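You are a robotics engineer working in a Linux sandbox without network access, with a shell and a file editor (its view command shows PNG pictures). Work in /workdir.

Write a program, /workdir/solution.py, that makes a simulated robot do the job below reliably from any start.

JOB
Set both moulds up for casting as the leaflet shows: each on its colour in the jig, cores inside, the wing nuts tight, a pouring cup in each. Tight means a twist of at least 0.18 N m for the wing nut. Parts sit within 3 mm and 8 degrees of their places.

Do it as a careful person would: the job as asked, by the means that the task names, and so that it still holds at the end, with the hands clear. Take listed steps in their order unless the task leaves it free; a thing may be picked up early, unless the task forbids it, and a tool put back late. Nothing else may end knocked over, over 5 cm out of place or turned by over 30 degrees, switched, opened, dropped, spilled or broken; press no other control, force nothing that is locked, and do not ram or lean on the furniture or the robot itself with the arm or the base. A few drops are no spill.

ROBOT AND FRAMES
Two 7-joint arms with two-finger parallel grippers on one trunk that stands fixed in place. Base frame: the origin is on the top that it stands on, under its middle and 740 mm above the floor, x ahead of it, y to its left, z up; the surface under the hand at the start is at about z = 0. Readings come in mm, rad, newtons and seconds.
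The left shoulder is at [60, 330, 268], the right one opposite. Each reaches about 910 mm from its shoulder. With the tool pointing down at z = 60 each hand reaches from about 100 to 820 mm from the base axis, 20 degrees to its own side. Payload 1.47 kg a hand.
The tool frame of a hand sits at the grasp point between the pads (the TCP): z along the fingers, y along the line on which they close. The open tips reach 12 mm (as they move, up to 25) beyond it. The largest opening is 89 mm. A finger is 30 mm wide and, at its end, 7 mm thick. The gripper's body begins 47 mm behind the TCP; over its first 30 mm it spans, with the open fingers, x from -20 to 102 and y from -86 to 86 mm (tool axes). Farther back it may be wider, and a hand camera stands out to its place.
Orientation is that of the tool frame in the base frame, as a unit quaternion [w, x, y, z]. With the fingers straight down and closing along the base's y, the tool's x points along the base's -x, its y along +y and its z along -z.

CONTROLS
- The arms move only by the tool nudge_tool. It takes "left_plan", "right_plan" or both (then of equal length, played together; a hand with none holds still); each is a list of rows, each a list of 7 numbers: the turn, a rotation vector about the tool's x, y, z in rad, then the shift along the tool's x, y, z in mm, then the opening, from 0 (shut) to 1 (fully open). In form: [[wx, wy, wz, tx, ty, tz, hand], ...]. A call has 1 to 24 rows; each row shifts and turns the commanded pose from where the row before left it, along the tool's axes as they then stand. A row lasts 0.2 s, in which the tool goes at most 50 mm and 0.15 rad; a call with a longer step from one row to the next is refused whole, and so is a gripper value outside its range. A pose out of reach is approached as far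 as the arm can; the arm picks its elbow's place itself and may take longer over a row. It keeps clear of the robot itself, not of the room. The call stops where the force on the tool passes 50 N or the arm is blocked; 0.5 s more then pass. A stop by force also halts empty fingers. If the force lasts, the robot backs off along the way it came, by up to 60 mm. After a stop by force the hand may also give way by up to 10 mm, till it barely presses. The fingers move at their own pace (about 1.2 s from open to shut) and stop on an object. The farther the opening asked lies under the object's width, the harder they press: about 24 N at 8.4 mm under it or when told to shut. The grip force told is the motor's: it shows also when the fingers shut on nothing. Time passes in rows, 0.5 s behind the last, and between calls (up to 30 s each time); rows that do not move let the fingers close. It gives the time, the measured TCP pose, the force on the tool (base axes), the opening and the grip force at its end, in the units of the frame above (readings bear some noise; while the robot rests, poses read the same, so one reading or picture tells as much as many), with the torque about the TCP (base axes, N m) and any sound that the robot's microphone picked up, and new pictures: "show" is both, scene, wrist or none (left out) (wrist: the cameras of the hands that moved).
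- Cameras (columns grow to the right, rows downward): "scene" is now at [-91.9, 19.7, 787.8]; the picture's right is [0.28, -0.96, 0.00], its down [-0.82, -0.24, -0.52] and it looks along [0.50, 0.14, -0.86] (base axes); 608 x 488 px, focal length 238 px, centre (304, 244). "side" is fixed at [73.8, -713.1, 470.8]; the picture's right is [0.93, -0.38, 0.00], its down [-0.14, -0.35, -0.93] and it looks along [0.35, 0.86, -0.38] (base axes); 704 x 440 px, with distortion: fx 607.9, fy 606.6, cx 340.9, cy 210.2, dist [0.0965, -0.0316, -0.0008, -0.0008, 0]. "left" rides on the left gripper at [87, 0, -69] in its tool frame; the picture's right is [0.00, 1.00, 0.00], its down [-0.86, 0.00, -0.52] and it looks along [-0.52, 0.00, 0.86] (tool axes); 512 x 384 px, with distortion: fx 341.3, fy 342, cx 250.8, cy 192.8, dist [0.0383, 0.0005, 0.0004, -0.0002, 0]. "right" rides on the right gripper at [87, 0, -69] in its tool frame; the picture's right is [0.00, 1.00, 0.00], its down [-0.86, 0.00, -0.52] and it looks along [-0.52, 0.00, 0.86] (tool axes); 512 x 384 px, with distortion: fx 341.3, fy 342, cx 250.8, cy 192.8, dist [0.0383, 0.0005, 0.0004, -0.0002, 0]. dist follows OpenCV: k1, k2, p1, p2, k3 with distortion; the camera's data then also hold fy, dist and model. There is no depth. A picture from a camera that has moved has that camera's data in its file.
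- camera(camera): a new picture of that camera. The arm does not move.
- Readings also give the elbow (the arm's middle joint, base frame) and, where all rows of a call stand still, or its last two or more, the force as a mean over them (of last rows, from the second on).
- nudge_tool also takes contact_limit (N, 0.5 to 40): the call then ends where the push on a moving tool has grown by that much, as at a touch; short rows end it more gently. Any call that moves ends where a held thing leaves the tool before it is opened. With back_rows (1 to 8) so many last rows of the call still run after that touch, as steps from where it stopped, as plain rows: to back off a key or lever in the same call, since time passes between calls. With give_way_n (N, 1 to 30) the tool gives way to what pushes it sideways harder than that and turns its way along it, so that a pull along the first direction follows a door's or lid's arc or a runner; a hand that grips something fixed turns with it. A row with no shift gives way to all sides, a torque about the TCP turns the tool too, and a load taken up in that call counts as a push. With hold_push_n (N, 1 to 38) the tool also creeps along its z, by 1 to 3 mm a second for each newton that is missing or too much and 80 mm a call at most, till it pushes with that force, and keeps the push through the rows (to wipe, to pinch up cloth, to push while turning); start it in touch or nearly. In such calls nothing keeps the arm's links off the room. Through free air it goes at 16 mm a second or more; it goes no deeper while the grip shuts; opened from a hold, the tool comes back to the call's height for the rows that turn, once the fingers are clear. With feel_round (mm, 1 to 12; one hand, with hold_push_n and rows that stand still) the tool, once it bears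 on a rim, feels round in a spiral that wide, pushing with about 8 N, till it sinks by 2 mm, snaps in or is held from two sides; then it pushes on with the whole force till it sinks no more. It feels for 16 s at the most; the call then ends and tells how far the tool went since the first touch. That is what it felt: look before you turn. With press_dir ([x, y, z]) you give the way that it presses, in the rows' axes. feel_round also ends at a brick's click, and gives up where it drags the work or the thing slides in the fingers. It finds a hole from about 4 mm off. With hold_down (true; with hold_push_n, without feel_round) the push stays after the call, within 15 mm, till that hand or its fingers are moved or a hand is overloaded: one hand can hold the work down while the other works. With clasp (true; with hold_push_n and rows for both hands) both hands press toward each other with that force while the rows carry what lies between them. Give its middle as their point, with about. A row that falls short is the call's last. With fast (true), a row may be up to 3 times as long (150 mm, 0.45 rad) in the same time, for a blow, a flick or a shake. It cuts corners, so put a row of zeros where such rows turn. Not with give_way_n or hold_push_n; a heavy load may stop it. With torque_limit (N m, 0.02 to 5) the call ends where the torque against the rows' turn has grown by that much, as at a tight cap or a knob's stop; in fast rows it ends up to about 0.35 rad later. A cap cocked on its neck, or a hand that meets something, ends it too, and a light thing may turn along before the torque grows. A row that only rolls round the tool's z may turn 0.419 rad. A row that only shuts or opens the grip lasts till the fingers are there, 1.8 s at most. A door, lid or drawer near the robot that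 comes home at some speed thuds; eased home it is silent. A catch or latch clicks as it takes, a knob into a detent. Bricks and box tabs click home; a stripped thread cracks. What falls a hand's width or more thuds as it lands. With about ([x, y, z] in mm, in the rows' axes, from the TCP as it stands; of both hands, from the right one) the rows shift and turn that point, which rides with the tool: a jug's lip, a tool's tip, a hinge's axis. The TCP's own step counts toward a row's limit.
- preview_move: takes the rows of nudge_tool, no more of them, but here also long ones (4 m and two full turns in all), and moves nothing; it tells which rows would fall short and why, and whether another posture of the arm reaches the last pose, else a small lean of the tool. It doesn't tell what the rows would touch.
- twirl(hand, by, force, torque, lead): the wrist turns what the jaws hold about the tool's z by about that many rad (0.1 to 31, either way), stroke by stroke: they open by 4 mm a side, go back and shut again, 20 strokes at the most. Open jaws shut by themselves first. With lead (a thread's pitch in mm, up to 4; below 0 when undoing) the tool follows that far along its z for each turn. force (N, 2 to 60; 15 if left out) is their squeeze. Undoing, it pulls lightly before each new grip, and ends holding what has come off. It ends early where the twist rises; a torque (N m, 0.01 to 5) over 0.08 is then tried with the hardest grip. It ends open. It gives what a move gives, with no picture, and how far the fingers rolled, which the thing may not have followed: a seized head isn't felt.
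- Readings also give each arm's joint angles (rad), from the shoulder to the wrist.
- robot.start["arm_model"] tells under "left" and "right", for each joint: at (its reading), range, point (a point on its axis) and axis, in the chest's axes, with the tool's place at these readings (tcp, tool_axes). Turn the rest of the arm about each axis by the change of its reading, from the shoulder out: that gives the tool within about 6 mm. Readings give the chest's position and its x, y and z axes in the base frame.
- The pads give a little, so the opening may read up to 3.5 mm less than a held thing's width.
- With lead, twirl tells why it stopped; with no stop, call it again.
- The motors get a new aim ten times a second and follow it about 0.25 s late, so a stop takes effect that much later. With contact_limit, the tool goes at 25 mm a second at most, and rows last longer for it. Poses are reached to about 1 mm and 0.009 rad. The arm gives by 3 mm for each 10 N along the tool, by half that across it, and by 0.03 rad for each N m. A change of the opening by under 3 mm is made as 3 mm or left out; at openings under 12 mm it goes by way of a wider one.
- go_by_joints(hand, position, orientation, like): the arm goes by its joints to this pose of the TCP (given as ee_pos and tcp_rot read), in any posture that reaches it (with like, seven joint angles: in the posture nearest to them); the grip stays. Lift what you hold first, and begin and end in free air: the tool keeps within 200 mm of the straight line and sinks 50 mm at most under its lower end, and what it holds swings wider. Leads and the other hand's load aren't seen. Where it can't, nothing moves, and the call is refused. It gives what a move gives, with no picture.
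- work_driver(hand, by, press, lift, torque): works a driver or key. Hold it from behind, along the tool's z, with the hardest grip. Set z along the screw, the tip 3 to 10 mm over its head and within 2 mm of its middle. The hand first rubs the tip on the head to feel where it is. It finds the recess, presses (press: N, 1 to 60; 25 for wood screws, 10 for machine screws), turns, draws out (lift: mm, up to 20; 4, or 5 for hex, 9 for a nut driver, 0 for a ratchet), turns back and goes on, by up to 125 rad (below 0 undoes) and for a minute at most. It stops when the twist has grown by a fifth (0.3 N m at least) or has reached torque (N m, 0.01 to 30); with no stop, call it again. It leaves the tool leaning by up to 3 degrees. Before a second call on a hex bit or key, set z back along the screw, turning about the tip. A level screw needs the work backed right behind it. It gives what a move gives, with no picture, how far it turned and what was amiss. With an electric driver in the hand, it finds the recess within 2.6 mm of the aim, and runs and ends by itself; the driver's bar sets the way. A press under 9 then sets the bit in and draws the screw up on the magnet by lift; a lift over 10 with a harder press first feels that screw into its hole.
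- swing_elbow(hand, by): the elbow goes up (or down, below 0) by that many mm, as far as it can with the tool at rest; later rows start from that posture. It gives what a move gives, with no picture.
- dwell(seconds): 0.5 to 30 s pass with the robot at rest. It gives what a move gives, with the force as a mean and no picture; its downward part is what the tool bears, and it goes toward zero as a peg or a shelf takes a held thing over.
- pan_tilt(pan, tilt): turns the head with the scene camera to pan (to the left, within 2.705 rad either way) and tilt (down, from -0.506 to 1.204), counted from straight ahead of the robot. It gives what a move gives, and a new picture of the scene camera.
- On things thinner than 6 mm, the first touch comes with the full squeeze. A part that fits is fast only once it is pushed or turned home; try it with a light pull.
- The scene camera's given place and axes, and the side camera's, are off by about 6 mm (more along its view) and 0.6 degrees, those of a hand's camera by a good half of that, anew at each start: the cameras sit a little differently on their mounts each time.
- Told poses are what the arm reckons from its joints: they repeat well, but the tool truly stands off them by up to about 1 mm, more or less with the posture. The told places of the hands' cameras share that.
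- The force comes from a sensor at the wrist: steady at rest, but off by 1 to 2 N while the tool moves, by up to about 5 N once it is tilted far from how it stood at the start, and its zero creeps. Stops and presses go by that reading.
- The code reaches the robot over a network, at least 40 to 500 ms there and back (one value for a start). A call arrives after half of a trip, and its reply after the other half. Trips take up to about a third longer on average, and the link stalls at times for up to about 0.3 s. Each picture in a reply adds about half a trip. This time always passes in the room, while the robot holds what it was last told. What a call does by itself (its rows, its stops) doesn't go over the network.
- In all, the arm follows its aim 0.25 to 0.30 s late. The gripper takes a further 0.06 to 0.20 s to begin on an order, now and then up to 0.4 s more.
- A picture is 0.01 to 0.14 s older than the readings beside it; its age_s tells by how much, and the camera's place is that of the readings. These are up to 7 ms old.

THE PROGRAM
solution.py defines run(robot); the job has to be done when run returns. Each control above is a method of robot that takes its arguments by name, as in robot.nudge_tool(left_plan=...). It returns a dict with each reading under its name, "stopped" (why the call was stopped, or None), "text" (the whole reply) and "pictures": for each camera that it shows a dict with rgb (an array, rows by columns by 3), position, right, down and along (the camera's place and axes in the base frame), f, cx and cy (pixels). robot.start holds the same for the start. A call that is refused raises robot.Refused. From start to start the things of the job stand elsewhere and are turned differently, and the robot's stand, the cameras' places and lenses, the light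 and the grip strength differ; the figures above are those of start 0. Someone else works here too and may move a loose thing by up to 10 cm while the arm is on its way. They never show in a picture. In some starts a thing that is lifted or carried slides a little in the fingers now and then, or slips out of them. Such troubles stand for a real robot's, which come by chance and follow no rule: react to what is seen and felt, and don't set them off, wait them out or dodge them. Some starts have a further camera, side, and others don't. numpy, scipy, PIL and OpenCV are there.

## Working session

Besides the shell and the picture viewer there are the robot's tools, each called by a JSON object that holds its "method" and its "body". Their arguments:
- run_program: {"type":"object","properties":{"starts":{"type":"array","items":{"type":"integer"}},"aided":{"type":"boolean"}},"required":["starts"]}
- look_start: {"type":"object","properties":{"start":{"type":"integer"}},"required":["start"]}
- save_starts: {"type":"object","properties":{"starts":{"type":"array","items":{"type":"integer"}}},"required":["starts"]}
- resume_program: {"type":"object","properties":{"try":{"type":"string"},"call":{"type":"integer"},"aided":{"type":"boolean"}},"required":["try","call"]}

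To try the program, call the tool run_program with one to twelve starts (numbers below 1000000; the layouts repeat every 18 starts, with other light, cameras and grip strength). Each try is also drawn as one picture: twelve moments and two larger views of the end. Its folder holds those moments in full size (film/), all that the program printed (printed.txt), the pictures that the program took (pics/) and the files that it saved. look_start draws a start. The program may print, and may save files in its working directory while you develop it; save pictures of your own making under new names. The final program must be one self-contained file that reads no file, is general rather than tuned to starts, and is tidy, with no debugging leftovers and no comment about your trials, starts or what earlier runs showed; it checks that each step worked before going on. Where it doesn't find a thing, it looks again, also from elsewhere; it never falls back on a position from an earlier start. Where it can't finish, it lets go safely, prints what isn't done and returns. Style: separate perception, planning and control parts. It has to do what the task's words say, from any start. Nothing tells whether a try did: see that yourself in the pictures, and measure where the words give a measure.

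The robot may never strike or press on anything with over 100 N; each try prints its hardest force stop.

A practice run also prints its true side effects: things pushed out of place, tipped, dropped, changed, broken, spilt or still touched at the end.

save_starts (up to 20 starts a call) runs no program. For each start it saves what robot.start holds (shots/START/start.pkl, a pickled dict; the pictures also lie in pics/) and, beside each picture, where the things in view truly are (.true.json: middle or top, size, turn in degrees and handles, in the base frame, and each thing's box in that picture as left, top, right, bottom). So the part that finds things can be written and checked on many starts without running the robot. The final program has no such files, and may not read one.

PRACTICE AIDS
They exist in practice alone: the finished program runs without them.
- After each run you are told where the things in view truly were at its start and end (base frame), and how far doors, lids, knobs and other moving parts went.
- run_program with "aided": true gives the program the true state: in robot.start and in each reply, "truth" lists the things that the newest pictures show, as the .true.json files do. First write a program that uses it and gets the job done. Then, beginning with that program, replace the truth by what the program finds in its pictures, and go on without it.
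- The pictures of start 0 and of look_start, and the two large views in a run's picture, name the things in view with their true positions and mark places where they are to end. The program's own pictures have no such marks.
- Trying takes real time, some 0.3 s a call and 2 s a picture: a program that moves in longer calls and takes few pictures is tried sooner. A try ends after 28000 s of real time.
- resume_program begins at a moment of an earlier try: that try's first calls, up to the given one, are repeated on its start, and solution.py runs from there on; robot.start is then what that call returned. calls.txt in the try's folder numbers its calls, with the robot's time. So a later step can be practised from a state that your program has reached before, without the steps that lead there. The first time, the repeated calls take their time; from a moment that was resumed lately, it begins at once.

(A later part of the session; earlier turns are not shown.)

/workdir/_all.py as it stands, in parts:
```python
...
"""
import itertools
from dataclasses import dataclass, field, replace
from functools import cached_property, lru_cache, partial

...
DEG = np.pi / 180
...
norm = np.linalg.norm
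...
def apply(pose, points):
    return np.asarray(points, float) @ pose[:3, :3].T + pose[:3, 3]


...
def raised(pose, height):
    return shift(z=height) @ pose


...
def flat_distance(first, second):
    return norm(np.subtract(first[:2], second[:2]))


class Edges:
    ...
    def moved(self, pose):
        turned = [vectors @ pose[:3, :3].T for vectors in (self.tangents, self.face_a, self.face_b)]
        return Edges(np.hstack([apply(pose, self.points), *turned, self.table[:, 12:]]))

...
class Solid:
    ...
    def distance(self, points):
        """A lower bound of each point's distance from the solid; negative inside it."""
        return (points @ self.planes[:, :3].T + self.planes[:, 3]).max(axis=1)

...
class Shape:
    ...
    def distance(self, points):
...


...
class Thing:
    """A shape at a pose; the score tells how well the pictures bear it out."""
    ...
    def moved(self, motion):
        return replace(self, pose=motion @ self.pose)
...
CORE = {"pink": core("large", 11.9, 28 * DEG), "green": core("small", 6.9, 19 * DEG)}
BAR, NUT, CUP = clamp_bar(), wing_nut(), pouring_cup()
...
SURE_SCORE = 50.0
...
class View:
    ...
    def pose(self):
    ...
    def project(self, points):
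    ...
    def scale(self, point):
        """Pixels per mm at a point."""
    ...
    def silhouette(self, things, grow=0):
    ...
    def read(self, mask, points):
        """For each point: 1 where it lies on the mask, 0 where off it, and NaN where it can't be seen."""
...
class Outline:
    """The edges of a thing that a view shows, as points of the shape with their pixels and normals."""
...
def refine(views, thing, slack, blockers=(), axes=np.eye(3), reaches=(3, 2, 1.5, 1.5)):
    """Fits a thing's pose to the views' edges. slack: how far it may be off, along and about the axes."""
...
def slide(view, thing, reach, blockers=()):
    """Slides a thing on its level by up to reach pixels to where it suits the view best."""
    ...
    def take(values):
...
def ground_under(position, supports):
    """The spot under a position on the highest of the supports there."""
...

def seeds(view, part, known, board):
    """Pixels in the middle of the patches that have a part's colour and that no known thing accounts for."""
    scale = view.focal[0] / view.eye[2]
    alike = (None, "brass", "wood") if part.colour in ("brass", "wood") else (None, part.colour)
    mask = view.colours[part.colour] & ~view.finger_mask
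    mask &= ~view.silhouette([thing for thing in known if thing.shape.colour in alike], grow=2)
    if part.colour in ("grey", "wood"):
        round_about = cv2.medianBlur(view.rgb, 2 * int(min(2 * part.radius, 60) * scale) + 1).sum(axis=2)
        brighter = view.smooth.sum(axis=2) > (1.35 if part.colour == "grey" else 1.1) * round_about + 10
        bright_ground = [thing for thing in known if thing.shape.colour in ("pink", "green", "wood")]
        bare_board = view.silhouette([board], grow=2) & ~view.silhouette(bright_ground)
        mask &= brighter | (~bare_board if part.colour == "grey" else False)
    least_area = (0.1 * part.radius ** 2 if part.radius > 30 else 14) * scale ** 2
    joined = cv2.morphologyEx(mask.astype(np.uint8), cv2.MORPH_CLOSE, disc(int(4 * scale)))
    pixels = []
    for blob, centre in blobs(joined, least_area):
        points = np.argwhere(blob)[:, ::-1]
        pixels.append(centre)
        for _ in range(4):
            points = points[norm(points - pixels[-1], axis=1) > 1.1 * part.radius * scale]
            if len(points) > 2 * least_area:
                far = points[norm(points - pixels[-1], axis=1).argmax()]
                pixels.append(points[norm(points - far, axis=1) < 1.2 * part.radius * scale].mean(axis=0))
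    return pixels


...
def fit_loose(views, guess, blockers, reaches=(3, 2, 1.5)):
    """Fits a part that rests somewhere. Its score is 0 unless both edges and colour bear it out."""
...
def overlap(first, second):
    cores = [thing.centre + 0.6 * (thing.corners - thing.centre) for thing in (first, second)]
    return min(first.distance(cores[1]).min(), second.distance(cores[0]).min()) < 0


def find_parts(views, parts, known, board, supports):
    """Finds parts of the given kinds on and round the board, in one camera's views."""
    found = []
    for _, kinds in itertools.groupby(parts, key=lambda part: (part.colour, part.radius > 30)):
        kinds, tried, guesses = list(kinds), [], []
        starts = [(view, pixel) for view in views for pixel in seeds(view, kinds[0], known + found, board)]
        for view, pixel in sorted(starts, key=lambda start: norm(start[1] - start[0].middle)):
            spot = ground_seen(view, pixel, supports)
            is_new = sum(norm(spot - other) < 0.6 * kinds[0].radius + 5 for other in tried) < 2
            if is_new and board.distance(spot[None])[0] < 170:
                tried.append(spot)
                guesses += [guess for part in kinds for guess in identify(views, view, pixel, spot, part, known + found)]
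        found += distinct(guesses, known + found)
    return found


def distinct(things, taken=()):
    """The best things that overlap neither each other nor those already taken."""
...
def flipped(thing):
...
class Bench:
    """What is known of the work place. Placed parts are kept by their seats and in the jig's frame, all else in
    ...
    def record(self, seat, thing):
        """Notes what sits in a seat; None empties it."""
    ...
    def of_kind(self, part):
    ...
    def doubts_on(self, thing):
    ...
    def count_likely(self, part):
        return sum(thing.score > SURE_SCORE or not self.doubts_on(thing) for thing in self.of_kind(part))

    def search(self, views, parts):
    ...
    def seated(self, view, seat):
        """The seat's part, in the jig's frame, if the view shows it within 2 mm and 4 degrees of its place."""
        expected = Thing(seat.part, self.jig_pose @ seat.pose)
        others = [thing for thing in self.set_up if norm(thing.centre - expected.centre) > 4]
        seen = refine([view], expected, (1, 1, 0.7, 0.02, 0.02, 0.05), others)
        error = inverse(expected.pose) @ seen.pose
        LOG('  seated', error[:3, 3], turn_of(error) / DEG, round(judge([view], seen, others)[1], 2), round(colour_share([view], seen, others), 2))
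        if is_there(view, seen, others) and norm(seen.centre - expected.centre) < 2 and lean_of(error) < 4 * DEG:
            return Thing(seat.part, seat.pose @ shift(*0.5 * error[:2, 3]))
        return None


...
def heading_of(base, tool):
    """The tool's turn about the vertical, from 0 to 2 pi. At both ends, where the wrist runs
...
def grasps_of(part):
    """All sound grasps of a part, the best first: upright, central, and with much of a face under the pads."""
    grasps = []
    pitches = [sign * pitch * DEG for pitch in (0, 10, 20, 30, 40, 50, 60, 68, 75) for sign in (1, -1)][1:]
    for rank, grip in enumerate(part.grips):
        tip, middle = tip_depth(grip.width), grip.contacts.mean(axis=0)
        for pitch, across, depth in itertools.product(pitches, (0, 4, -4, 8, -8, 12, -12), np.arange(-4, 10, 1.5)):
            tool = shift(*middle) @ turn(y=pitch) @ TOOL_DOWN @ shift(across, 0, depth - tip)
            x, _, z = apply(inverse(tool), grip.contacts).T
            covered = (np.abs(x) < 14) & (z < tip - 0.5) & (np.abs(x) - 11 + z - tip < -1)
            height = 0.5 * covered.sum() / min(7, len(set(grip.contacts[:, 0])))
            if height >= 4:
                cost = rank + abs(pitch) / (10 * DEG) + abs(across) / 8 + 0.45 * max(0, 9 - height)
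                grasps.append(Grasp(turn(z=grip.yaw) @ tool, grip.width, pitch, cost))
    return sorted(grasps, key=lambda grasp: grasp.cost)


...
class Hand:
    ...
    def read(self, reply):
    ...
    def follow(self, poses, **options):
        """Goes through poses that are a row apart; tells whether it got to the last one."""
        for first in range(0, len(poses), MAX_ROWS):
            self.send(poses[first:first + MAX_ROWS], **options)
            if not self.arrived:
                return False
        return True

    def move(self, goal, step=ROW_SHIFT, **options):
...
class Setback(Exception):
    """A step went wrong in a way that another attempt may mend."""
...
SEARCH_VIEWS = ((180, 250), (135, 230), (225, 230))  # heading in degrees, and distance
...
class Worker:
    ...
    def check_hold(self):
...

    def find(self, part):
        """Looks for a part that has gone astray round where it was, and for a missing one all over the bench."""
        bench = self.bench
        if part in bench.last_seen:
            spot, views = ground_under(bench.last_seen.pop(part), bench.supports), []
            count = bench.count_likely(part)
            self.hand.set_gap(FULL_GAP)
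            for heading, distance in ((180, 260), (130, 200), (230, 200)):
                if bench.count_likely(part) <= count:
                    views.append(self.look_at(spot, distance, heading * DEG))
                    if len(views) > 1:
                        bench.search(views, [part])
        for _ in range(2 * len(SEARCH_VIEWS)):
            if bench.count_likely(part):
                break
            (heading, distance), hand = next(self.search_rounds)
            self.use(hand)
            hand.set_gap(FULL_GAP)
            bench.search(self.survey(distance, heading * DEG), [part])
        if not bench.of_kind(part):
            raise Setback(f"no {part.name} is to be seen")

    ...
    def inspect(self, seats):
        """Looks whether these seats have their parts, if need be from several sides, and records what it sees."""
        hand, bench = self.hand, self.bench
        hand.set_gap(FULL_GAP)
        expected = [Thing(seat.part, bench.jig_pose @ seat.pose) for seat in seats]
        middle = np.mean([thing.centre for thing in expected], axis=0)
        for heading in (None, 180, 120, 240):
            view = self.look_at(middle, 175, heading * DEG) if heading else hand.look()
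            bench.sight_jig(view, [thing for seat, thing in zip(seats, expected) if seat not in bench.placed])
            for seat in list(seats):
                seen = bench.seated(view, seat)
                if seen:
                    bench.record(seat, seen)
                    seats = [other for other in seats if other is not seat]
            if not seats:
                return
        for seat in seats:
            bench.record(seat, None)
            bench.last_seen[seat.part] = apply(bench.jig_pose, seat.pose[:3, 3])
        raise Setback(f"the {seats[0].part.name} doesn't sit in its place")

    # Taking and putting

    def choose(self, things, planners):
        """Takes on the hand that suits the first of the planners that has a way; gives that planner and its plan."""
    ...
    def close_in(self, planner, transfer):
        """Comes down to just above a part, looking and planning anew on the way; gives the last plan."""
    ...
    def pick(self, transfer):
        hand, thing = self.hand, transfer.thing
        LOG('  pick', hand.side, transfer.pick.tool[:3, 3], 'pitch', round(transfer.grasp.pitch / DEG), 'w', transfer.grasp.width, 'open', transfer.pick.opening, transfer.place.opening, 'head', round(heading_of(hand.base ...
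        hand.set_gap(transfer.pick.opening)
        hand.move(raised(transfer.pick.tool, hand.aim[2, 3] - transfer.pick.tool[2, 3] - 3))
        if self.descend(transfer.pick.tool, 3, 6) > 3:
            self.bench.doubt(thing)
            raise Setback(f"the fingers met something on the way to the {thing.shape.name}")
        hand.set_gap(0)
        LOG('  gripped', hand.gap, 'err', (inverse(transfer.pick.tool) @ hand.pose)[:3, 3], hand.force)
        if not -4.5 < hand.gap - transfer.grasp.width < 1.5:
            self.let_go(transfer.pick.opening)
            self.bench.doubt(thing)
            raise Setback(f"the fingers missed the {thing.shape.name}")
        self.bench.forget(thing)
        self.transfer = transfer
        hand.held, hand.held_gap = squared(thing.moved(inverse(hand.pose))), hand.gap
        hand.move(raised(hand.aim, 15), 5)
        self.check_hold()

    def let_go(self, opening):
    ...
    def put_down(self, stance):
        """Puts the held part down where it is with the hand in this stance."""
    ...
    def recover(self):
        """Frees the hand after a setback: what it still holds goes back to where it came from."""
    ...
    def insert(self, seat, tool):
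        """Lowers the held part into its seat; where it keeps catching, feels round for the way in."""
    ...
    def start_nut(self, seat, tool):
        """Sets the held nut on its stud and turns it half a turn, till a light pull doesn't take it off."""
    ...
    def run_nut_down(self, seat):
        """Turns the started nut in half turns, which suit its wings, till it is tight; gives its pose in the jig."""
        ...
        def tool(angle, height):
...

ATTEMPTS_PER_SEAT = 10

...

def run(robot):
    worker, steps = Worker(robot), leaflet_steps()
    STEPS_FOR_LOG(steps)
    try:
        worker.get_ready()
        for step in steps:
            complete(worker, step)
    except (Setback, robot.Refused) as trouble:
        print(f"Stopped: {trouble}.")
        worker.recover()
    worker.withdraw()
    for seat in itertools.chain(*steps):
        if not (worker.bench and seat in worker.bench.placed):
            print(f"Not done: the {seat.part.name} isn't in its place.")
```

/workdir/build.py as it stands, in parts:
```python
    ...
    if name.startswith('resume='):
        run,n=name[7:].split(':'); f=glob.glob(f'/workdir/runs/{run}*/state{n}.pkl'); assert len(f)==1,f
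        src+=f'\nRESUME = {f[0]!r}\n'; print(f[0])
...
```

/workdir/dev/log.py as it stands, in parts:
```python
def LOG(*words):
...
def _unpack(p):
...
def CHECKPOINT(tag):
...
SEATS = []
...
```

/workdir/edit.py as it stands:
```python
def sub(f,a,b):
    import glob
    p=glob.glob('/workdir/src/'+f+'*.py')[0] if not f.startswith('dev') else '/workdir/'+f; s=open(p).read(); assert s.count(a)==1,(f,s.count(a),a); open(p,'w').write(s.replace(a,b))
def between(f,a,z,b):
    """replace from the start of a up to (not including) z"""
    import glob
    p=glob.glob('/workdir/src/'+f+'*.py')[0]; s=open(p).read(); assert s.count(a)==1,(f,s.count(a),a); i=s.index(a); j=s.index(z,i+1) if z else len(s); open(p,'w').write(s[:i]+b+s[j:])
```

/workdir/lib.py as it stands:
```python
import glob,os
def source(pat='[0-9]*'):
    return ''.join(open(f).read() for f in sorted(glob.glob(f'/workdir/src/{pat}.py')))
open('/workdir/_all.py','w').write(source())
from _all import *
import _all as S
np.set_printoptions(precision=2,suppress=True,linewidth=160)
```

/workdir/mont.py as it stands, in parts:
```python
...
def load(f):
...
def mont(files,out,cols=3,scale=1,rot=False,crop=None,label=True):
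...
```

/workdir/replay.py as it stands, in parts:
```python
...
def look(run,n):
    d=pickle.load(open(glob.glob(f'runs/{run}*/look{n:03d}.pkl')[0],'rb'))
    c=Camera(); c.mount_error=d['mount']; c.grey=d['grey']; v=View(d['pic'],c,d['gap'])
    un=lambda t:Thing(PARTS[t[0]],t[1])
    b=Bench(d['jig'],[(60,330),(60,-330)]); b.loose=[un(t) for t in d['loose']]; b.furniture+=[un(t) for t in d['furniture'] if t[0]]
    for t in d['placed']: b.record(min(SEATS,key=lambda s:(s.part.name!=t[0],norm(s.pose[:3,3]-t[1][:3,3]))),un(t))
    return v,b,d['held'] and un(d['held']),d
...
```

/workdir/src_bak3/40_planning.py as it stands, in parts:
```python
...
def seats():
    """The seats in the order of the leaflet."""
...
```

```bash
cd /workdir; python - <<'EOF'
from edit import *
sub('40','''    pitches = [sign * pitch * DEG for pitch in (0, 10, 20, 30, 40, 50, 60, 68, 75) for sign in (1, -1)][1:]
''','''    pitches = (0, 10, 20, 30, 40, 50, 60, 68, 75, *((83, 90, 100, 110, 120) if len(part.rests) > 1 else ()))
    pitches = [sign * pitch * DEG for pitch in pitches for sign in (1, -1)][1:]
''')
sub('36','''def seeds(view, part, known, board):''','''def alike(part, things):
    """Those of the things that have a colour like the part's, or many colours."""
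    colours = (None, "brass", "wood") if part.colour in ("brass", "wood") else (None, part.colour)
    return [thing for thing in things if thing.shape.colour in colours]


def seeds(view, part, known, board):''')
sub('36','''    alike = (None, "brass", "wood") if part.colour in ("brass", "wood") else (None, part.colour)
    mask = view.colours[part.colour] & ~view.finger_mask
    mask &= ~view.silhouette([thing for thing in known if thing.shape.colour in alike], grow=2)
''','''    mask = view.colours[part.colour] & ~view.finger_mask & ~view.silhouette(alike(part, known), grow=2)
''')
sub('36','''        found += distinct(guesses, known + found)
''','''        found += distinct(guesses, [*alike(kinds[0], known), *found])
''')
sub('36','second.distance(cores[0]).min()) < 0','second.distance(cores[0]).min()) < -1')
sub('38','''        return sum(thing.score > SURE_SCORE or not self.doubts_on(thing) for thing in self.of_kind(part))
''','''        return sum(self.doubts_on(thing) < 2 for thing in self.of_kind(part))
''')
sub('38','''        seen = refine([view], expected, (1, 1, 0.7, 0.02, 0.02, 0.05), others)
''','''        guesses = (expected, slide(view, expected, 8 * view.scale(expected.centre), others))
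        fits = [refine([view], guess, (1, 1, 0.7, 0.02, 0.02, 0.05), others) for guess in guesses]
        seen = fits[1] if fits[1].score > 1.1 * fits[0].score else fits[0]
''')
sub('55','''        for _ in range(2 * len(SEARCH_VIEWS)):
''','''        for _ in self.hands:
''')
sub('55','''        """Looks whether these seats have their parts, if need be from several sides, and records what it sees."""''','''        """Tells whether these seats have their parts, looking from several sides if need be, and records it."""''')
sub('55','''            if not seats:
                return
''','''            if not seats:
                return True
''')
sub('55','''        raise Setback(f"the {seats[0].part.name} doesn't sit in its place")

''','''        return False

''')
sub('55','''        hand.move(raised(hand.aim, 15), 5)
        self.check_hold()
''','''        is_free = hand.move(raised(hand.aim, 15), 5, contact_limit=12)
        self.check_hold()
        if not is_free:
            raise Setback(f"the {thing.shape.name} is caught on something")
''')
between('60','ATTEMPTS_PER_SEAT = 10','def run(robot)','''ATTEMPTS = 14


def advance(worker, seat):
    """Brings a part into its seat or, where it lies badly for that, to a spot from which it is easier to take."""
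    bench = worker.bench
    place, lost_at = apply(bench.jig_pose, seat.pose[:3, 3]), bench.last_seen.get(seat.part)
    if seat.part is not NUT and lost_at is not None and flat_distance(lost_at, place) < 40 and worker.inspect([seat]):
        return
    worker.find(seat.part, lost_at)
    things = sorted(bench.of_kind(seat.part), key=lambda thing: (thing.score < SURE_SCORE, norm(thing.centre - place)))
    planners = [partial(plan_seating, bench, seat), partial(plan_standing, bench), partial(plan_laying, bench)]
    transfer = worker.close_in(*worker.choose(things, planners))
    worker.pick(transfer)
    if not transfer.seat:
        worker.put_down(transfer.place)
    elif seat.part is NUT:
        worker.start_nut(seat, transfer.place.tool)
        bench.record(seat, Thing(NUT, worker.run_nut_down(seat)))
    else:
        worker.insert(seat, transfer.place.tool)
        worker.let_go(transfer.place.opening)
        if not worker.inspect([seat]):
            raise Setback(f"the {seat.part.name} doesn't sit in its place")


def complete(worker, step):
    """Fills the seats of one step of the leaflet, and looks again at those parts that could have been moved since."""
    bench, attempts = worker.bench, Counter()
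    while True:
        seat = next((seat for seat in step if seat not in bench.placed), None)
        CHECKPOINT('SEAT ' + (seat.part.name if seat else 'review'))
        attempts[seat] += 1
        if attempts[seat] > ATTEMPTS:
            raise Setback("one step keeps going wrong")
        try:
            if seat:
                advance(worker, seat)
            elif len(step) == 1 or step[0].part is NUT or worker.inspect(step):
                return
        except Setback as setback:
            LOG('SETBACK', setback)
            print(f"Setback: {setback}.")
            worker.recover()


''')
sub('00','import itertools\n','import itertools\nfrom collections import Counter\n')
sub('55','''    def find(self, part):''','''    def find(self, part, lost_at):''')
sub('55','''        if part in bench.last_seen:
            spot, views = ground_under(bench.last_seen.pop(part), bench.supports), []
''','''        bench.last_seen.pop(part, None)
        if lost_at is not None:
            spot, views = ground_under(lost_at, bench.supports), []
''')
sub('55','''                    bench.record(seat, seen)
''','''                    bench.record(seat, seen)
                    bench.last_seen.pop(seat.part, None)
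''')
EOF
cat > t_plan.py <<'EOF'
from replay import *
import time,sys
exec(open('dev/log.py').read().split('PARTS = ')[1].split('def CHECKPOINT')[0].join(['PARTS = ','']))
class Fake(Hand):
    def __init__(s,d): vars(s).update(d); s.held=None; s.verdicts={}
def state(run,n):
    s=pickle.load(open(glob.glob(f'runs/{run}*/state{n}.pkl')[0],'rb'))
    hands=[Fake(d) for d in s['hands']]; b=Bench(s['anchor'],[h.base for h in hands]); b.jig_drift=s['drift']
    b.loose,b.furniture,b.doubted=([_unpack(p) for p in s[k]] for k in ('loose','furniture','doubted'))
    for i,p in s['placed'].items(): b.record(SEATS[i],_unpack(p))
    return b,hands
def show(b,hands,thing,seat):
    for name,pl in (('seat',partial(plan_seating,b,seat)),('stand',partial(plan_standing,b)),('lay',partial(plan_laying,b))):
        for h in hands:
            t0=time.time(); t=pl(h,thing,False)
            print('  ',name,h.side,round(time.time()-t0,1),'s',t and ('pitch',round(t.grasp.pitch/DEG),'w',t.grasp.width,'cost',round(t.grasp.cost,1),round(t.pick.cost,1),round(t.place.cost,1),'pick',t.pick.tool[:3,3].round(),t.pick.tool[:3,2].round(2),round(heading_of(h.base,t.pick.tool)/DEG),t.pick.opening,'place',t.place.tool[:3,3].round(),t.place.tool[:3,2].round(2),round(heading_of(h.base,t.place.tool)/DEG)))
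if __name__=='__main__':
    b,h=state('023_start1',146) if 0 else state('023_start1/',146) if 0 else (None,None)
EOF
sed -i "s#glob.glob(f'runs/{run}\*/state{n}.pkl')#glob.glob(f'runs/{run}/state{n}.pkl')#; /^if __name__/,\$d" t_plan.py
sed -i "s#runs/{run}\*/look#runs/{run}/look#" replay.py
python - <<'EOF'
from t_plan import *
b,h=state('023_start1',146)
for part,seat in ((CORE['green'],3),(CUP,11),(NUT,9)):
    for t in b.of_kind(part): print(part.name,t.centre,t.pose[:3,2]); show(b,h,t,SEATS[seat])
b,h=state('023_start11',193); t=b.doubted[-1]; print(t.centre,t.pose[:3,2]); show(b,h,t,SEATS[4])
for t in b.of_kind(CUP)[1:]: print(t.centre,t.pose[:3,2]); show(b,h,t,SEATS[11])
EOF
```

```text
small brass core [471.3   36.28   6.9 ] [1.   0.07 0.  ]
   seat left 2.6 s None
   seat right 2.4 s None
   stand left 5.0 s None
   stand right 4.9 s None
   lay left 2.8 s ('pitch', 110, 'w', 13.8, 'cost', 11.5, np.float64(1.7), np.float64(0.9), 'pick', array([466.,  36.,  30.]), array([ 0.34,  0.03, -0.94]), 220, 31.8, 'place', array([390., 171.,  39.]), array([ 0.31, -0.15, -0.94]), 180)
   lay right 2.7 s ('pitch', 110, 'w', 13.8, 'cost', 11.5, np.float64(1.7), np.float64(0.9), 'pick', array([466.,  36.,  30.]), array([ 0.34,  0.03, -0.94]), 142, 31.8, 'place', array([ 407., -213.,   39.]), array([ 0.32,  0.11, -0.94]), 180)
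pouring cup [277.08 390.3   12.01] [-0.22  0.91  0.35]
   seat left 0.7 s ('pitch', -20, 'w', 32, 'cost', 2.0, np.float64(2.2), np.float64(0.9), 'pick', array([271., 417.,  29.]), array([ 0.18, -0.74, -0.65]), 81, 50, 'place', array([274., -65., 110.]), array([-0.33, -0.09, -0.94]), 256)
   seat right 1.6 s None
   stand left 0.4 s ('pitch', -20, 'w', 32, 'cost', 2.0, np.float64(2.2), np.float64(0.1), 'pick', array([271., 417.,  29.]), array([ 0.18, -0.74, -0.65]), 81, 50, 'place', array([380., 165.,  61.]), array([-0.3 ,  0.17, -0.94]), 177)
   stand right 1.7 s None
   lay left 0.9 s ('pitch', 40, 'w', 32, 'cost', 4.0, np.float64(1.6), np.float64(0.8), 'pick', array([271., 414.,  35.]), array([ 0.12, -0.48, -0.87]), 262, 50, 'place', array([253., 153.,  44.]), array([-0.36,  0.33, -0.87]), 180)
   lay right 1.5 s ('pitch', 83, 'w', 32, 'cost', 8.3, np.float64(5.1), np.float64(0.9), 'pick', array([275., 398.,  39.]), array([-0.06,  0.23, -0.97]), 210, 50, 'place', array([177., 178.,  48.]), array([ 0.05,  0.23, -0.97]), 180)
pouring cup [ 328.28 -265.12   29.5 ] [ 0. -0.  1.]
   seat left 0.3 s ('pitch', 0, 'w', 32, 'cost', 0.0, np.float64(3.1), np.float64(0.3), 'pick', array([ 328., -265.,   65.]), array([-0.,  0., -1.]), 181, 50, 'place', array([268., -67., 114.]), array([ 0., -0., -1.]), 182)
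   seat right 0.0 s ('pitch', 0, 'w', 32, 'cost', 0.0, np.float64(0.1), np.float64(0.0), 'pick', array([ 328., -265.,   65.]), array([-0.,  0., -1.]), 146, 50, 'place', array([268., -67., 114.]), array([ 0., -0., -1.]), 173)
   stand left 0.3 s ('pitch', 0, 'w', 32, 'cost', 0.0, np.float64(3.1), np.float64(0.0), 'pick', array([ 328., -265.,   59.]), array([-0.,  0., -1.]), 181, 50, 'place', array([375., 168.,  59.]), array([-0.,  0., -1.]), 177)
   stand right 0.0 s ('pitch', 0, 'w', 32, 'cost', 0.0, np.float64(0.1), np.float64(0.0), 'pick', array([ 328., -265.,   65.]), array([-0.,  0., -1.]), 146, 50, 'place', array([ 412., -212.,   65.]), array([-0., -0., -1.]), 191)
   lay left 1.4 s ('pitch', 40, 'w', 32, 'cost', 4.0, np.float64(1.9), np.float64(0.8), 'pick', array([ 323., -253.,   60.]), array([ 0.27, -0.58, -0.77]), 181, 50, 'place', array([253., 153.,  44.]), array([-0.36,  0.33, -0.87]), 180)
   lay right 1.3 s ('pitch', 30, 'w', 32, 'cost', 3.5, np.float64(0.8), np.float64(1.7), 'pick', array([ 317., -257.,   60.]), array([ 0.41, -0.29, -0.87]), 129, 50, 'place', array([ 313., -200.,   45.]), array([-0.57, -0.29, -0.77]), 180)
wing nut [ 203.42 -446.2     7.58] [-0.57 -0.81 -0.14]
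   seat left 0.1 s None
   seat right 0.0 s None
   stand left 0.5 s None
   stand right 2.2 s ('pitch', -50, 'w', 38, 'cost', np.float64(7.9), np.float64(4.2), np.float64(1.8), 'pick', array([ 194., -460.,   27.]), array([ 0.43,  0.61, -0.67]), 279, 45.0, 'place', array([ 428., -241.,   39.]), array([-0.53,  0.31, -0.79]), 136)
   lay left 0.3 s None
   lay right 0.5 s ('pitch', 60, 'w', 38, 'cost', np.float64(10.0), np.float64(3.4), np.float64(0.9), 'pick', array([ 195., -458.,   30.]), array([ 0.36,  0.5 , -0.79]), 98, 45.0, 'place', array([ 203., -396.,   39.]), array([-0.56,  0.26, -0.79]), 180)
wing nut [ 318.39 -277.39   19.5 ] [0. 0. 1.]
   seat left 0.0 s None
   seat right 0.0 s None
   stand left 2.9 s None
   stand right 3.0 s None
   lay left 0.5 s None
   lay right 0.7 s None
[ 521.27 -282.19   11.9 ] [ 1.    0.01 -0.  ]
   seat left 1.8 s None
   seat right 2.2 s None
   stand left 2.8 s None
   stand right 3.6 s None
   lay left 1.9 s ('pitch', 110, 'w', 23.8, 'cost', 12.0, np.float64(4.3), np.float64(0.1), 'pick', array([ 520., -282.,   36.]), array([ 0.34,  0.  , -0.94]), 234, 41.8, 'place', array([382., 121.,  45.]), array([ 0.29, -0.19, -0.94]), 180)
   lay right 2.5 s ('pitch', 110, 'w', 23.8, 'cost', 12.0, np.float64(0.4), np.float64(0.1), 'pick', array([ 520., -282.,   36.]), array([ 0.34,  0.  , -0.94]), 175, 41.8, 'place', array([ 444., -300.,   45.]), array([ 0.34,  0.03, -0.94]), 180)
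[ 390.43 -243.05   29.5 ] [ 0. -0.  1.]
   seat left 0.4 s ('pitch', 0, 'w', 32, 'cost', 0.0, np.float64(3.4), np.float64(1.0), 'pick', array([ 390., -243.,   59.]), array([-0.,  0., -1.]), 209, 50, 'place', array([ 320., -117.,  107.]), array([-0.,  0., -1.]), 180)
   seat right 0.0 s ('pitch', 0, 'w', 32, 'cost', 0.0, np.float64(0.2), np.float64(0.0), 'pick', array([ 390., -243.,   59.]), array([-0.,  0., -1.]), 194, 50, 'place', array([ 320., -117.,  107.]), array([-0.,  0., -1.]), 186)
   stand left 0.3 s ('pitch', 0, 'w', 32, 'cost', 0.0, np.float64(3.4), np.float64(0.0), 'pick', array([ 390., -243.,   59.]), array([-0.,  0., -1.]), 209, 50, 'place', array([383., 120.,  59.]), array([-0.,  0., -1.]), 183)
   stand right 0.0 s ('pitch', 0, 'w', 32, 'cost', 0.0, np.float64(0.2), np.float64(0.0), 'pick', array([ 390., -243.,   59.]), array([-0.,  0., -1.]), 194, 50, 'place', array([ 366., -280.,   59.]), array([-0.,  0., -1.]), 171)
   lay left 1.1 s ('pitch', 30, 'w', 32, 'cost', 3.0, np.float64(2.3), np.float64(1.4), 'pick', array([ 385., -234.,   62.]), array([ 0.24, -0.44, -0.87]), 179, 50, 'place', array([406., 105.,  42.]), array([-0.53,  0.35, -0.77]), 180)
   lay right 0.6 s ('pitch', 30, 'w', 32, 'cost', 3.0, np.float64(0.4), np.float64(0.6), 'pick', array([ 384., -249.,   60.]), array([ 0.36,  0.35, -0.87]), 210, 50, 'place', array([ 390., -276.,   40.]), array([-0.63, -0.1 , -0.77]), 180)
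```

```bash
cd /workdir; sed -i "s#f=glob.glob(f'/workdir/runs/{run}\*/state{n}.pkl')#f=glob.glob(f'/workdir/runs/{run}/state{n}.pkl')#" build.py; cat > dev/short.py <<'EOF'

ATTEMPTS = 7
EOF
python build.py log short resume=023_start1:146
```

```text
/workdir/runs/023_start1/state146.pkl
```

{"method": "resume_program", "body": {"try": "023_start1", "call": 146}}

```text
start 1: the program ran to its end; ended at 1004 s after 246 calls; force stops 0; side effects: none; picture: runs/024_start1/film.png
truly, at the start (base frame, mm): lower green mould half middle [154.0, 183.0, 22.0], turned -1.0 degrees; upper green mould half middle [216.0, 307.0, 19.0], turned 86.0 degrees; small brass core middle [347.0, 253.0, 19.0], turned -172.0 degrees; small brass core middle [472.0, 38.0, 7.0], turned 93.0 degrees; lower pink mould half middle [235.0, -205.0, 22.0], turned -90.0 degrees; upper pink mould half middle [227.0, -287.0, 19.0], turned 61.0 degrees; large brass core middle [420.0, -361.0, 19.0], turned -147.0 degrees; clamp bar middle [395.0, -30.0, 14.0], turned -90.0 degrees; pouring cup middle [278.0, 391.0, 12.0], turned 167.0 degrees; pouring cup middle [329.0, -265.0, 30.0], turned -36.0 degrees; wing nut middle [144.0, 266.0, 20.0], turned 68.0 degrees; wing nut middle [203.0, -448.0, 7.0], turned -35.0 degrees; casting leaflet middle [580.0, -30.0, 133.0], turned -90.0 degrees; casting jig middle [270.0, -30.0, 44.0], turned -90.0 degrees; black project board middle [295.0, -30.0, 11.0], turned -90.0 degrees
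truly, at the end (base frame, mm): lower green mould half middle [270.0, 6.0, 36.0], turned -90.0 degrees; upper green mould half middle [216.0, 307.0, 19.0], turned 86.0 degrees; small brass core middle [290.0, 6.0, 45.0], turned 57.0 degrees; small brass core middle [398.0, 171.0, 19.0], turned -90.0 degrees; lower pink mould half middle [270.0, -66.0, 36.0], turned -90.0 degrees; upper pink mould half middle [227.0, -287.0, 19.0], turned 61.0 degrees; large brass core middle [420.0, -361.0, 19.0], turned -147.0 degrees; clamp bar middle [395.0, -30.0, 14.0], turned -90.0 degrees; pouring cup middle [278.0, 391.0, 12.0], turned 167.0 degrees; pouring cup middle [329.0, -265.0, 30.0], turned -36.0 degrees; wing nut middle [144.0, 266.0, 20.0], turned 68.0 degrees; wing nut middle [203.0, -448.0, 7.0], turned -35.0 degrees; blue t-shirt middle [447.0, 523.0, 44.0], its own corners (two of the hem, then the upper outer ends) [[439.0, 617.0, 3.0], [466.0, 513.0, 2.0], [319.0, 604.0, 12.0], [507.0, 592.0, 1.0]], the middle of its top edge [416.0, 413.0, 5.0], 12% lying open
Setback: the fingers met something on the way to the small brass core.
Setback: the fingers met something on the way to the small brass core.
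Setback: the fingers met something on the way to the small brass core.
Setback: the fingers met something on the way to the small brass core.
Setback: the views of the small brass core don't agree.
Stopped: one step keeps going wrong.
Not done: the small brass core isn't in its place.
Not done: the large brass core isn't in its place.
Not done: the upper green mould half isn't in its place.
Not done: the upper pink mould half isn't in its place.
Not done: the clamp bar isn't in its place.
Not done: the wing nut isn't in its place.
Not done: the wing nut isn't in its place.
Not done: the pouring cup isn't in its place.
Not done: the pouring cup isn't in its place.
```

```bash
cd /workdir; grep -v '  jig' runs/024_start1/log.txt | cut -c1-165 | awk '/^  look/{l=$1;next}{print l,$0;l=""}' | head -70
```

```text
 @146 t=322 SEAT review
look041   seated [ 0.33  0.22 -0.16] [-0.03  0.07  0.16] 0.68 0.91
   seated [ 0.01 -0.14 -0.12] [-0.2   0.06  0.18] 0.74 1.0
 @148 t=324 SEAT small brass core
look042   confirm small brass core [471.13  35.4    6.9 ] moved [-0.18 -0.88 -0.  ] lean 90 ratio 0.76 col 0.96 [54, 53, 14, 12]
look043   confirm small brass core [471.01  35.81   6.9 ] moved [-0.11  0.41  0.  ] lean 90 ratio 0.8 col 0.99 [127, 130, 20, 24]
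   pick left [465.92  35.59  29.85] pitch 110 w 13.8 open 31.8 22.8 head 219 180 cost 11.5 1.2 0.9
 SETBACK the fingers met something on the way to the small brass core
 @161 t=372 SEAT small brass core
look045   found [('small bra', 472, 37, 7, 89, 18)]
look046   confirm small brass core [470.95  35.66   6.9 ] moved [-1.04 -1.07 -0.  ] lean 90 ratio 0.79 col 0.98 [57, 55, 25, 25]
look047   confirm small brass core [470.96  35.88   6.89] moved [ 0.01  0.21 -0.01] lean 90 ratio 0.82 col 0.99 [145, 145, 44, 46]
   pick left [465.88  35.52  29.83] pitch 110 w 13.8 open 31.8 22.8 head 220 180 cost 11.5 1.3 0.9
 SETBACK the fingers met something on the way to the small brass core
 @176 t=428 SEAT small brass core
look049   found [('small bra', 471, 37, 7, 90, 7)]
look050   found [('small bra', 471, 36, 7, 91, 12)]
look056   found [('small bra', 471, 36, 7, 90, 12)]
look062   found [('small bra', 471, 36, 7, 90, 12)]
look063   confirm small brass core [472.61  37.62   6.9 ] moved [ 1.57  1.33 -0.  ] lean 90 ratio 0.8 col 0.98 [56, 56, 29, 30]
look064   confirm small brass core [472.64  37.51   6.89] moved [ 0.03 -0.11 -0.01] lean 90 ratio 0.87 col 1.0 [143, 143, 68, 68]
   pick right [467.55  37.22  29.83] pitch 110 w 13.8 open 31.8 22.8 head 141 180 cost 11.5 1.4 0.9
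 SETBACK the fingers met something on the way to the small brass core
 @226 t=545 SEAT small brass core
look066   found [('small bra', 473, 38, 7, 91, 3)]
look067   found [('small bra', 473, 38, 7, 91, 5)]
look073   found [('small bra', 473, 38, 7, 90, 5)]
look079   found [('small bra', 473, 38, 7, 90, 5)]
look080   confirm small brass core [472.77  36.96   6.9 ] moved [ 0.02 -0.98 -0.  ] lean 90 ratio 0.71 col 0.97 [52, 48, 8, 10]
look081   confirm small brass core [472.71  37.55   6.89] moved [-0.06  0.59 -0.01] lean 90 ratio 0.83 col 0.99 [139, 141, 42, 44]
   pick right [467.63  37.22  29.83] pitch 110 w 13.8 open 31.8 22.8 head 142 180 cost 11.5 1.5 0.9
 SETBACK the fingers met something on the way to the small brass core
 @276 t=667 SEAT small brass core
look083   found [('small bra', 473, 37, 7, 90, 1)]
look084   found [('small bra', 473, 37, 7, 91, 2)]
look090   found [('small bra', 473, 37, 7, 90, 2)]
look096   found [('small bra', 473, 37, 7, 90, 2)]
look097   confirm small brass core [472.76  36.97   6.9 ] moved [ 0.02 -0.4  -0.  ] lean 90 ratio 0.7 col 0.97 [47, 47, 9, 9]
look098   confirm small brass core [472.71  37.5    6.89] moved [-0.05  0.54 -0.01] lean 90 ratio 0.83 col 0.99 [141, 141, 60, 53]
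   pick right [467.63  37.16  29.84] pitch 110 w 13.8 open 31.8 22.8 head 142 180 cost 11.5 1.5 0.9
   gripped 13.7 err [ 0.86 -0.63 -2.83] [1.1 0.2 0.9]
look099   held [-0.22  0.81 -0.17] [ 0.   -1.58 -0.6 ] ratio 0.78 70 [40, 38, 73, 72, 38]
   put down [ 413.76 -211.14   16.22] 90 True
 @333 t=809 SEAT small brass core
look100   confirm small brass core [ 412.13 -209.29   15.9 ] moved [-1.63  1.86  0.  ] lean 90 ratio 0.46 col 0.83 [21, 21, 20, 8]
look101   confirm small brass core [ 411.8 -209.6   15.9] moved [-0.33 -0.31 -0.  ] lean 90 ratio 0.47 col 0.81 [49, 51, 54, 53]
look102   confirm small brass core [ 411.45 -209.96   15.9 ] moved [-0.34 -0.36 -0.  ] lean 90 ratio 0.45 col 0.67 [14, 9, 20, 16]
look103   confirm small brass core [ 412.29 -209.18   15.9 ] moved [0.83 0.77 0.  ] lean 90 ratio 0.43 col 0.81 [18, 18, 10, 19]
look104   confirm small brass core [ 411.75 -210.15   15.9 ] moved [-0.54 -0.97 -0.  ] lean 90 ratio 0.49 col 0.71 [17, 11, 23, 21]
look105   confirm small brass core [ 413.83 -212.35   15.9 ] moved [ 2.09 -2.2   0.  ] lean 90 ratio 0.46 col 0.83 [21, 22, 11, 13]
 SETBACK the views of the small brass core don't agree
 @366 t=928 SEAT small brass core
look106   confirm small brass core [ 413.44 -212.53   15.9 ] moved [-0.39 -0.18  0.  ] lean 90 ratio 0.46 col 0.82 [21, 22, 21, 12]
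look107   confirm small brass core [ 413.38 -211.86   15.9 ] moved [-0.06  0.67 -0.  ] lean 90 ratio 0.44 col 0.84 [45, 59, 44, 50]
   pick left [ 424.9  -208.57   38.39] pitch -60 w 13.8 open 31.8 22.8 head 72 234 cost 8.0 5.2 3.0
   gripped 14.1 err [-0.14  0.55 -0.35] [-0.4  1.7  0.4]
look108   held [ 0.46  0.36 -1.03] [-0.58  5.    0.91] ratio 0.51 37 [32, 29, 30, 26, 32]
   put down [394.94 169.08  20.32] 19 True
 @385 t=995 SEAT small brass core
```

```bash
cd /workdir; cat > crops.py <<'EOF'
from replay import *
def crops(items,half=22,size=250,cols=6,overlay=False):
    ims=[]
    for run,n,p in items:
        v,b,held,d=look(run,n)
        if p is None: p=held.moved(v.tool).centre
        p=np.array(p,float); c=v.project(p); r=half*v.scale(p); k=size/(2*r)
        M=np.array([[k,0,size/2-k*c[0]],[0,k,size/2-k*c[1]]])
        im=cv2.warpAffine(v.rgb[...,::-1].copy(),M,(size,size),flags=cv2.INTER_CUBIC)
        cv2.putText(im,f'{run[:3]}:{n}',(3,12),0,0.4,(255,255,0),1); ims.append(im)
    mont(ims,'m1.png',cols=cols)
EOF
grep -h -B1 'confirm.*core' runs/023_start2/log.txt runs/022_start4/log.txt | grep -v '^--' | paste - - | cut -c1-170 | head -14
rm -f m1.png; python - <<'EOF'
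from crops import *
R='024_start1'
crops([(R,42,(471,36,7)),(R,43,(471,36,7)),(R,99,None),(R,100,(412,-210,16)),(R,101,(412,-210,16)),(R,104,(412,-210,16)),(R,106,(413,-212,16)),(R,107,(413,-212,16)),(R,108,None),('023_start1',35,(346,252,18)),('023_start1',36,(346,252,18)),('023_start1',37,None)])
EOF
```

```text
  look040	  confirm small brass core [395.12 224.12  18.5 ] moved [-0.35 -0.3  -0.  ] lean 0 ratio 0.87 col 0.86 [71, 71, 60, 58]
  look041	  confirm small brass core [394.96 224.19  18.52] moved [-0.15  0.07  0.02] lean 0 ratio 0.82 col 0.85 [150, 149, 137, 137]
  look044	  confirm small brass core [495.94 112.47  18.5 ] moved [-0.31  0.59 -0.  ] lean 0 ratio 1.0 col 0.95 [92, 91, 74, 74]
  look045	  confirm small brass core [495.89 112.54  18.52] moved [-0.05  0.06  0.02] lean 0 ratio 0.95 col 0.94 [195, 195, 174, 174]
  look048	  confirm large brass core [ 288.09 -299.73   11.9 ] moved [0.49 0.31 0.  ] lean 90 ratio 0.9 col 0.98 [121, 122, 118, 75]
  look049	  confirm large brass core [ 288.07 -299.77   11.92] moved [-0.03 -0.04  0.02] lean 90 ratio 0.84 col 0.95 [260, 260, 246, 246]
  look040	  confirm small brass core [428.27 -67.91  14.62] moved [ 1.03 -0.58 -0.  ] lean 0 ratio 1.01 col 0.89 [99, 99, 80, 77]
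  look041	  confirm small brass core [428.67 -67.73  14.58] moved [ 0.4   0.18 -0.04] lean 0 ratio 0.91 col 0.94 [190, 194, 174, 171]
  look044	  confirm small brass core [308.05 231.88  18.11] moved [-0.15 -0.3   3.49] lean 0 ratio 0.97 col 0.9 [79, 80, 79, 79]
  look045	  confirm small brass core [307.84 231.89  18.14] moved [-0.21  0.01  0.03] lean 0 ratio 0.98 col 0.91 [190, 188, 185, 186]
  look050	  confirm large brass core [ 435.19 -237.31   14.62] moved [ 1.87 -1.22 -0.01] lean 0 ratio 1.03 col 0.89 [182, 181, 21, 136]
  look051	  confirm large brass core [ 435.55 -237.57   14.57] moved [ 0.36 -0.26 -0.04] lean 0 ratio 0.97 col 0.63 [367, 371, 183, 293]
  look055	  confirm large brass core [ 396.7  -164.86   14.62] moved [-0.3   0.41 -0.  ] lean 0 ratio 1.03 col 0.44 [183, 185, 98, 126]
  look056	  confirm large brass core [ 396.67 -164.92   14.68] moved [-0.03 -0.06  0.05] lean 0 ratio 0.98 col 0.52 [393, 393, 296, 296]Traceback (most recent call last):
  File "<stdin>", line 3, in <module>
  File "/workdir/crops.py", line 6, in crops
    if p is None: p=held.moved(v.tool).centre
                    ^^^^^^^^^^
AttributeError: 'NoneType' object has no attribute 'moved'
```

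View /workdir/m1.png

```text
The path /workdir/m1.png does not exist. Please provide a valid path.
```

```bash
cd /workdir; grep -B1 'confirm small\|held' runs/023_start1/log.txt | grep look | head -5; python - <<'EOF'
from crops import *
R='024_start1'
crops([(R,42,(471,36,7)),(R,43,(471,36,7)),(R,99,None),(R,100,(412,-210,16)),(R,101,(412,-210,16)),(R,104,(412,-210,16)),(R,106,(413,-212,16)),(R,107,(413,-212,16)),(R,108,None),('023_start2',49,(288,-300,12)),('022_start4',44,(308,232,18)),('022_start4',45,(308,232,18))])
EOF
```

```text
  look029
  look033
  look036
  look037
  look038
```

View /workdir/m1.png

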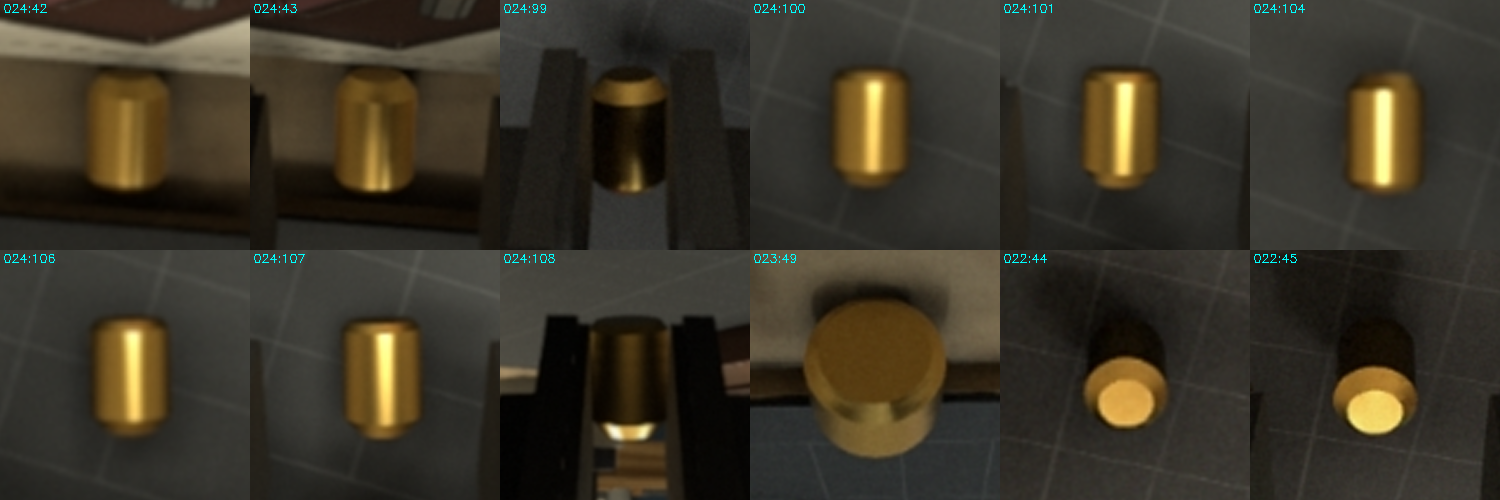

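```bash
cd /workdir; cat >> crops.py <<'EOF'
def zoom(v,p,things=(),half=16,size=300,src=None,blockers=()):
    p=np.array(p,float); c=v.project(p); r=half*v.scale(p); k=size/(2*r)
    M=np.array([[k,0,size/2-k*c[0]],[0,k,size/2-k*c[1]]])
    im=cv2.warpAffine(v.rgb[...,::-1].copy() if src is None else src,M,(size,size),flags=cv2.INTER_CUBIC)
    for th,col in zip(things,[(0,0,255),(255,255,0),(0,255,0),(255,0,255)]*4):
        for q in Outline(v,th,blockers).pixels@M[:,:2].T+M[:,2]: cv2.circle(im,tuple(q.round().astype(int)),1,col,-1)
    return im
EOF
rm -f m1.png; python - <<'EOF'
from crops import *
ims=[]
for R,n,p in (('024_start1',101,(412,-210,16)),('022_start4',45,(308,232,18))):
    v,b,held,d=look(R,n); t=min(b.loose,key=lambda t:norm(t.centre-p))
    f=[fit_loose([v],g,[],(3,2,1.5)) for g in (t,flipped(t))]; print([x.score for x in f])
    e=np.dstack([(norm(v.edge_field,axis=2)*255).clip(0,255).astype(np.uint8)]*3)
    ims+=[zoom(v,p,[f[0]]),zoom(v,p,[f[1]]),zoom(v,p,[],src=e),zoom(v,p,[],src=np.dstack([v.colours['brass']*255]*3).astype(np.uint8))]
mont(ims,'m1.png',cols=4)
EOF
```

```text
[np.float64(29.82657223869372), np.float64(31.027418157279143)]
[np.float64(110.07441769258419), np.float64(102.69265889356387)]
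```

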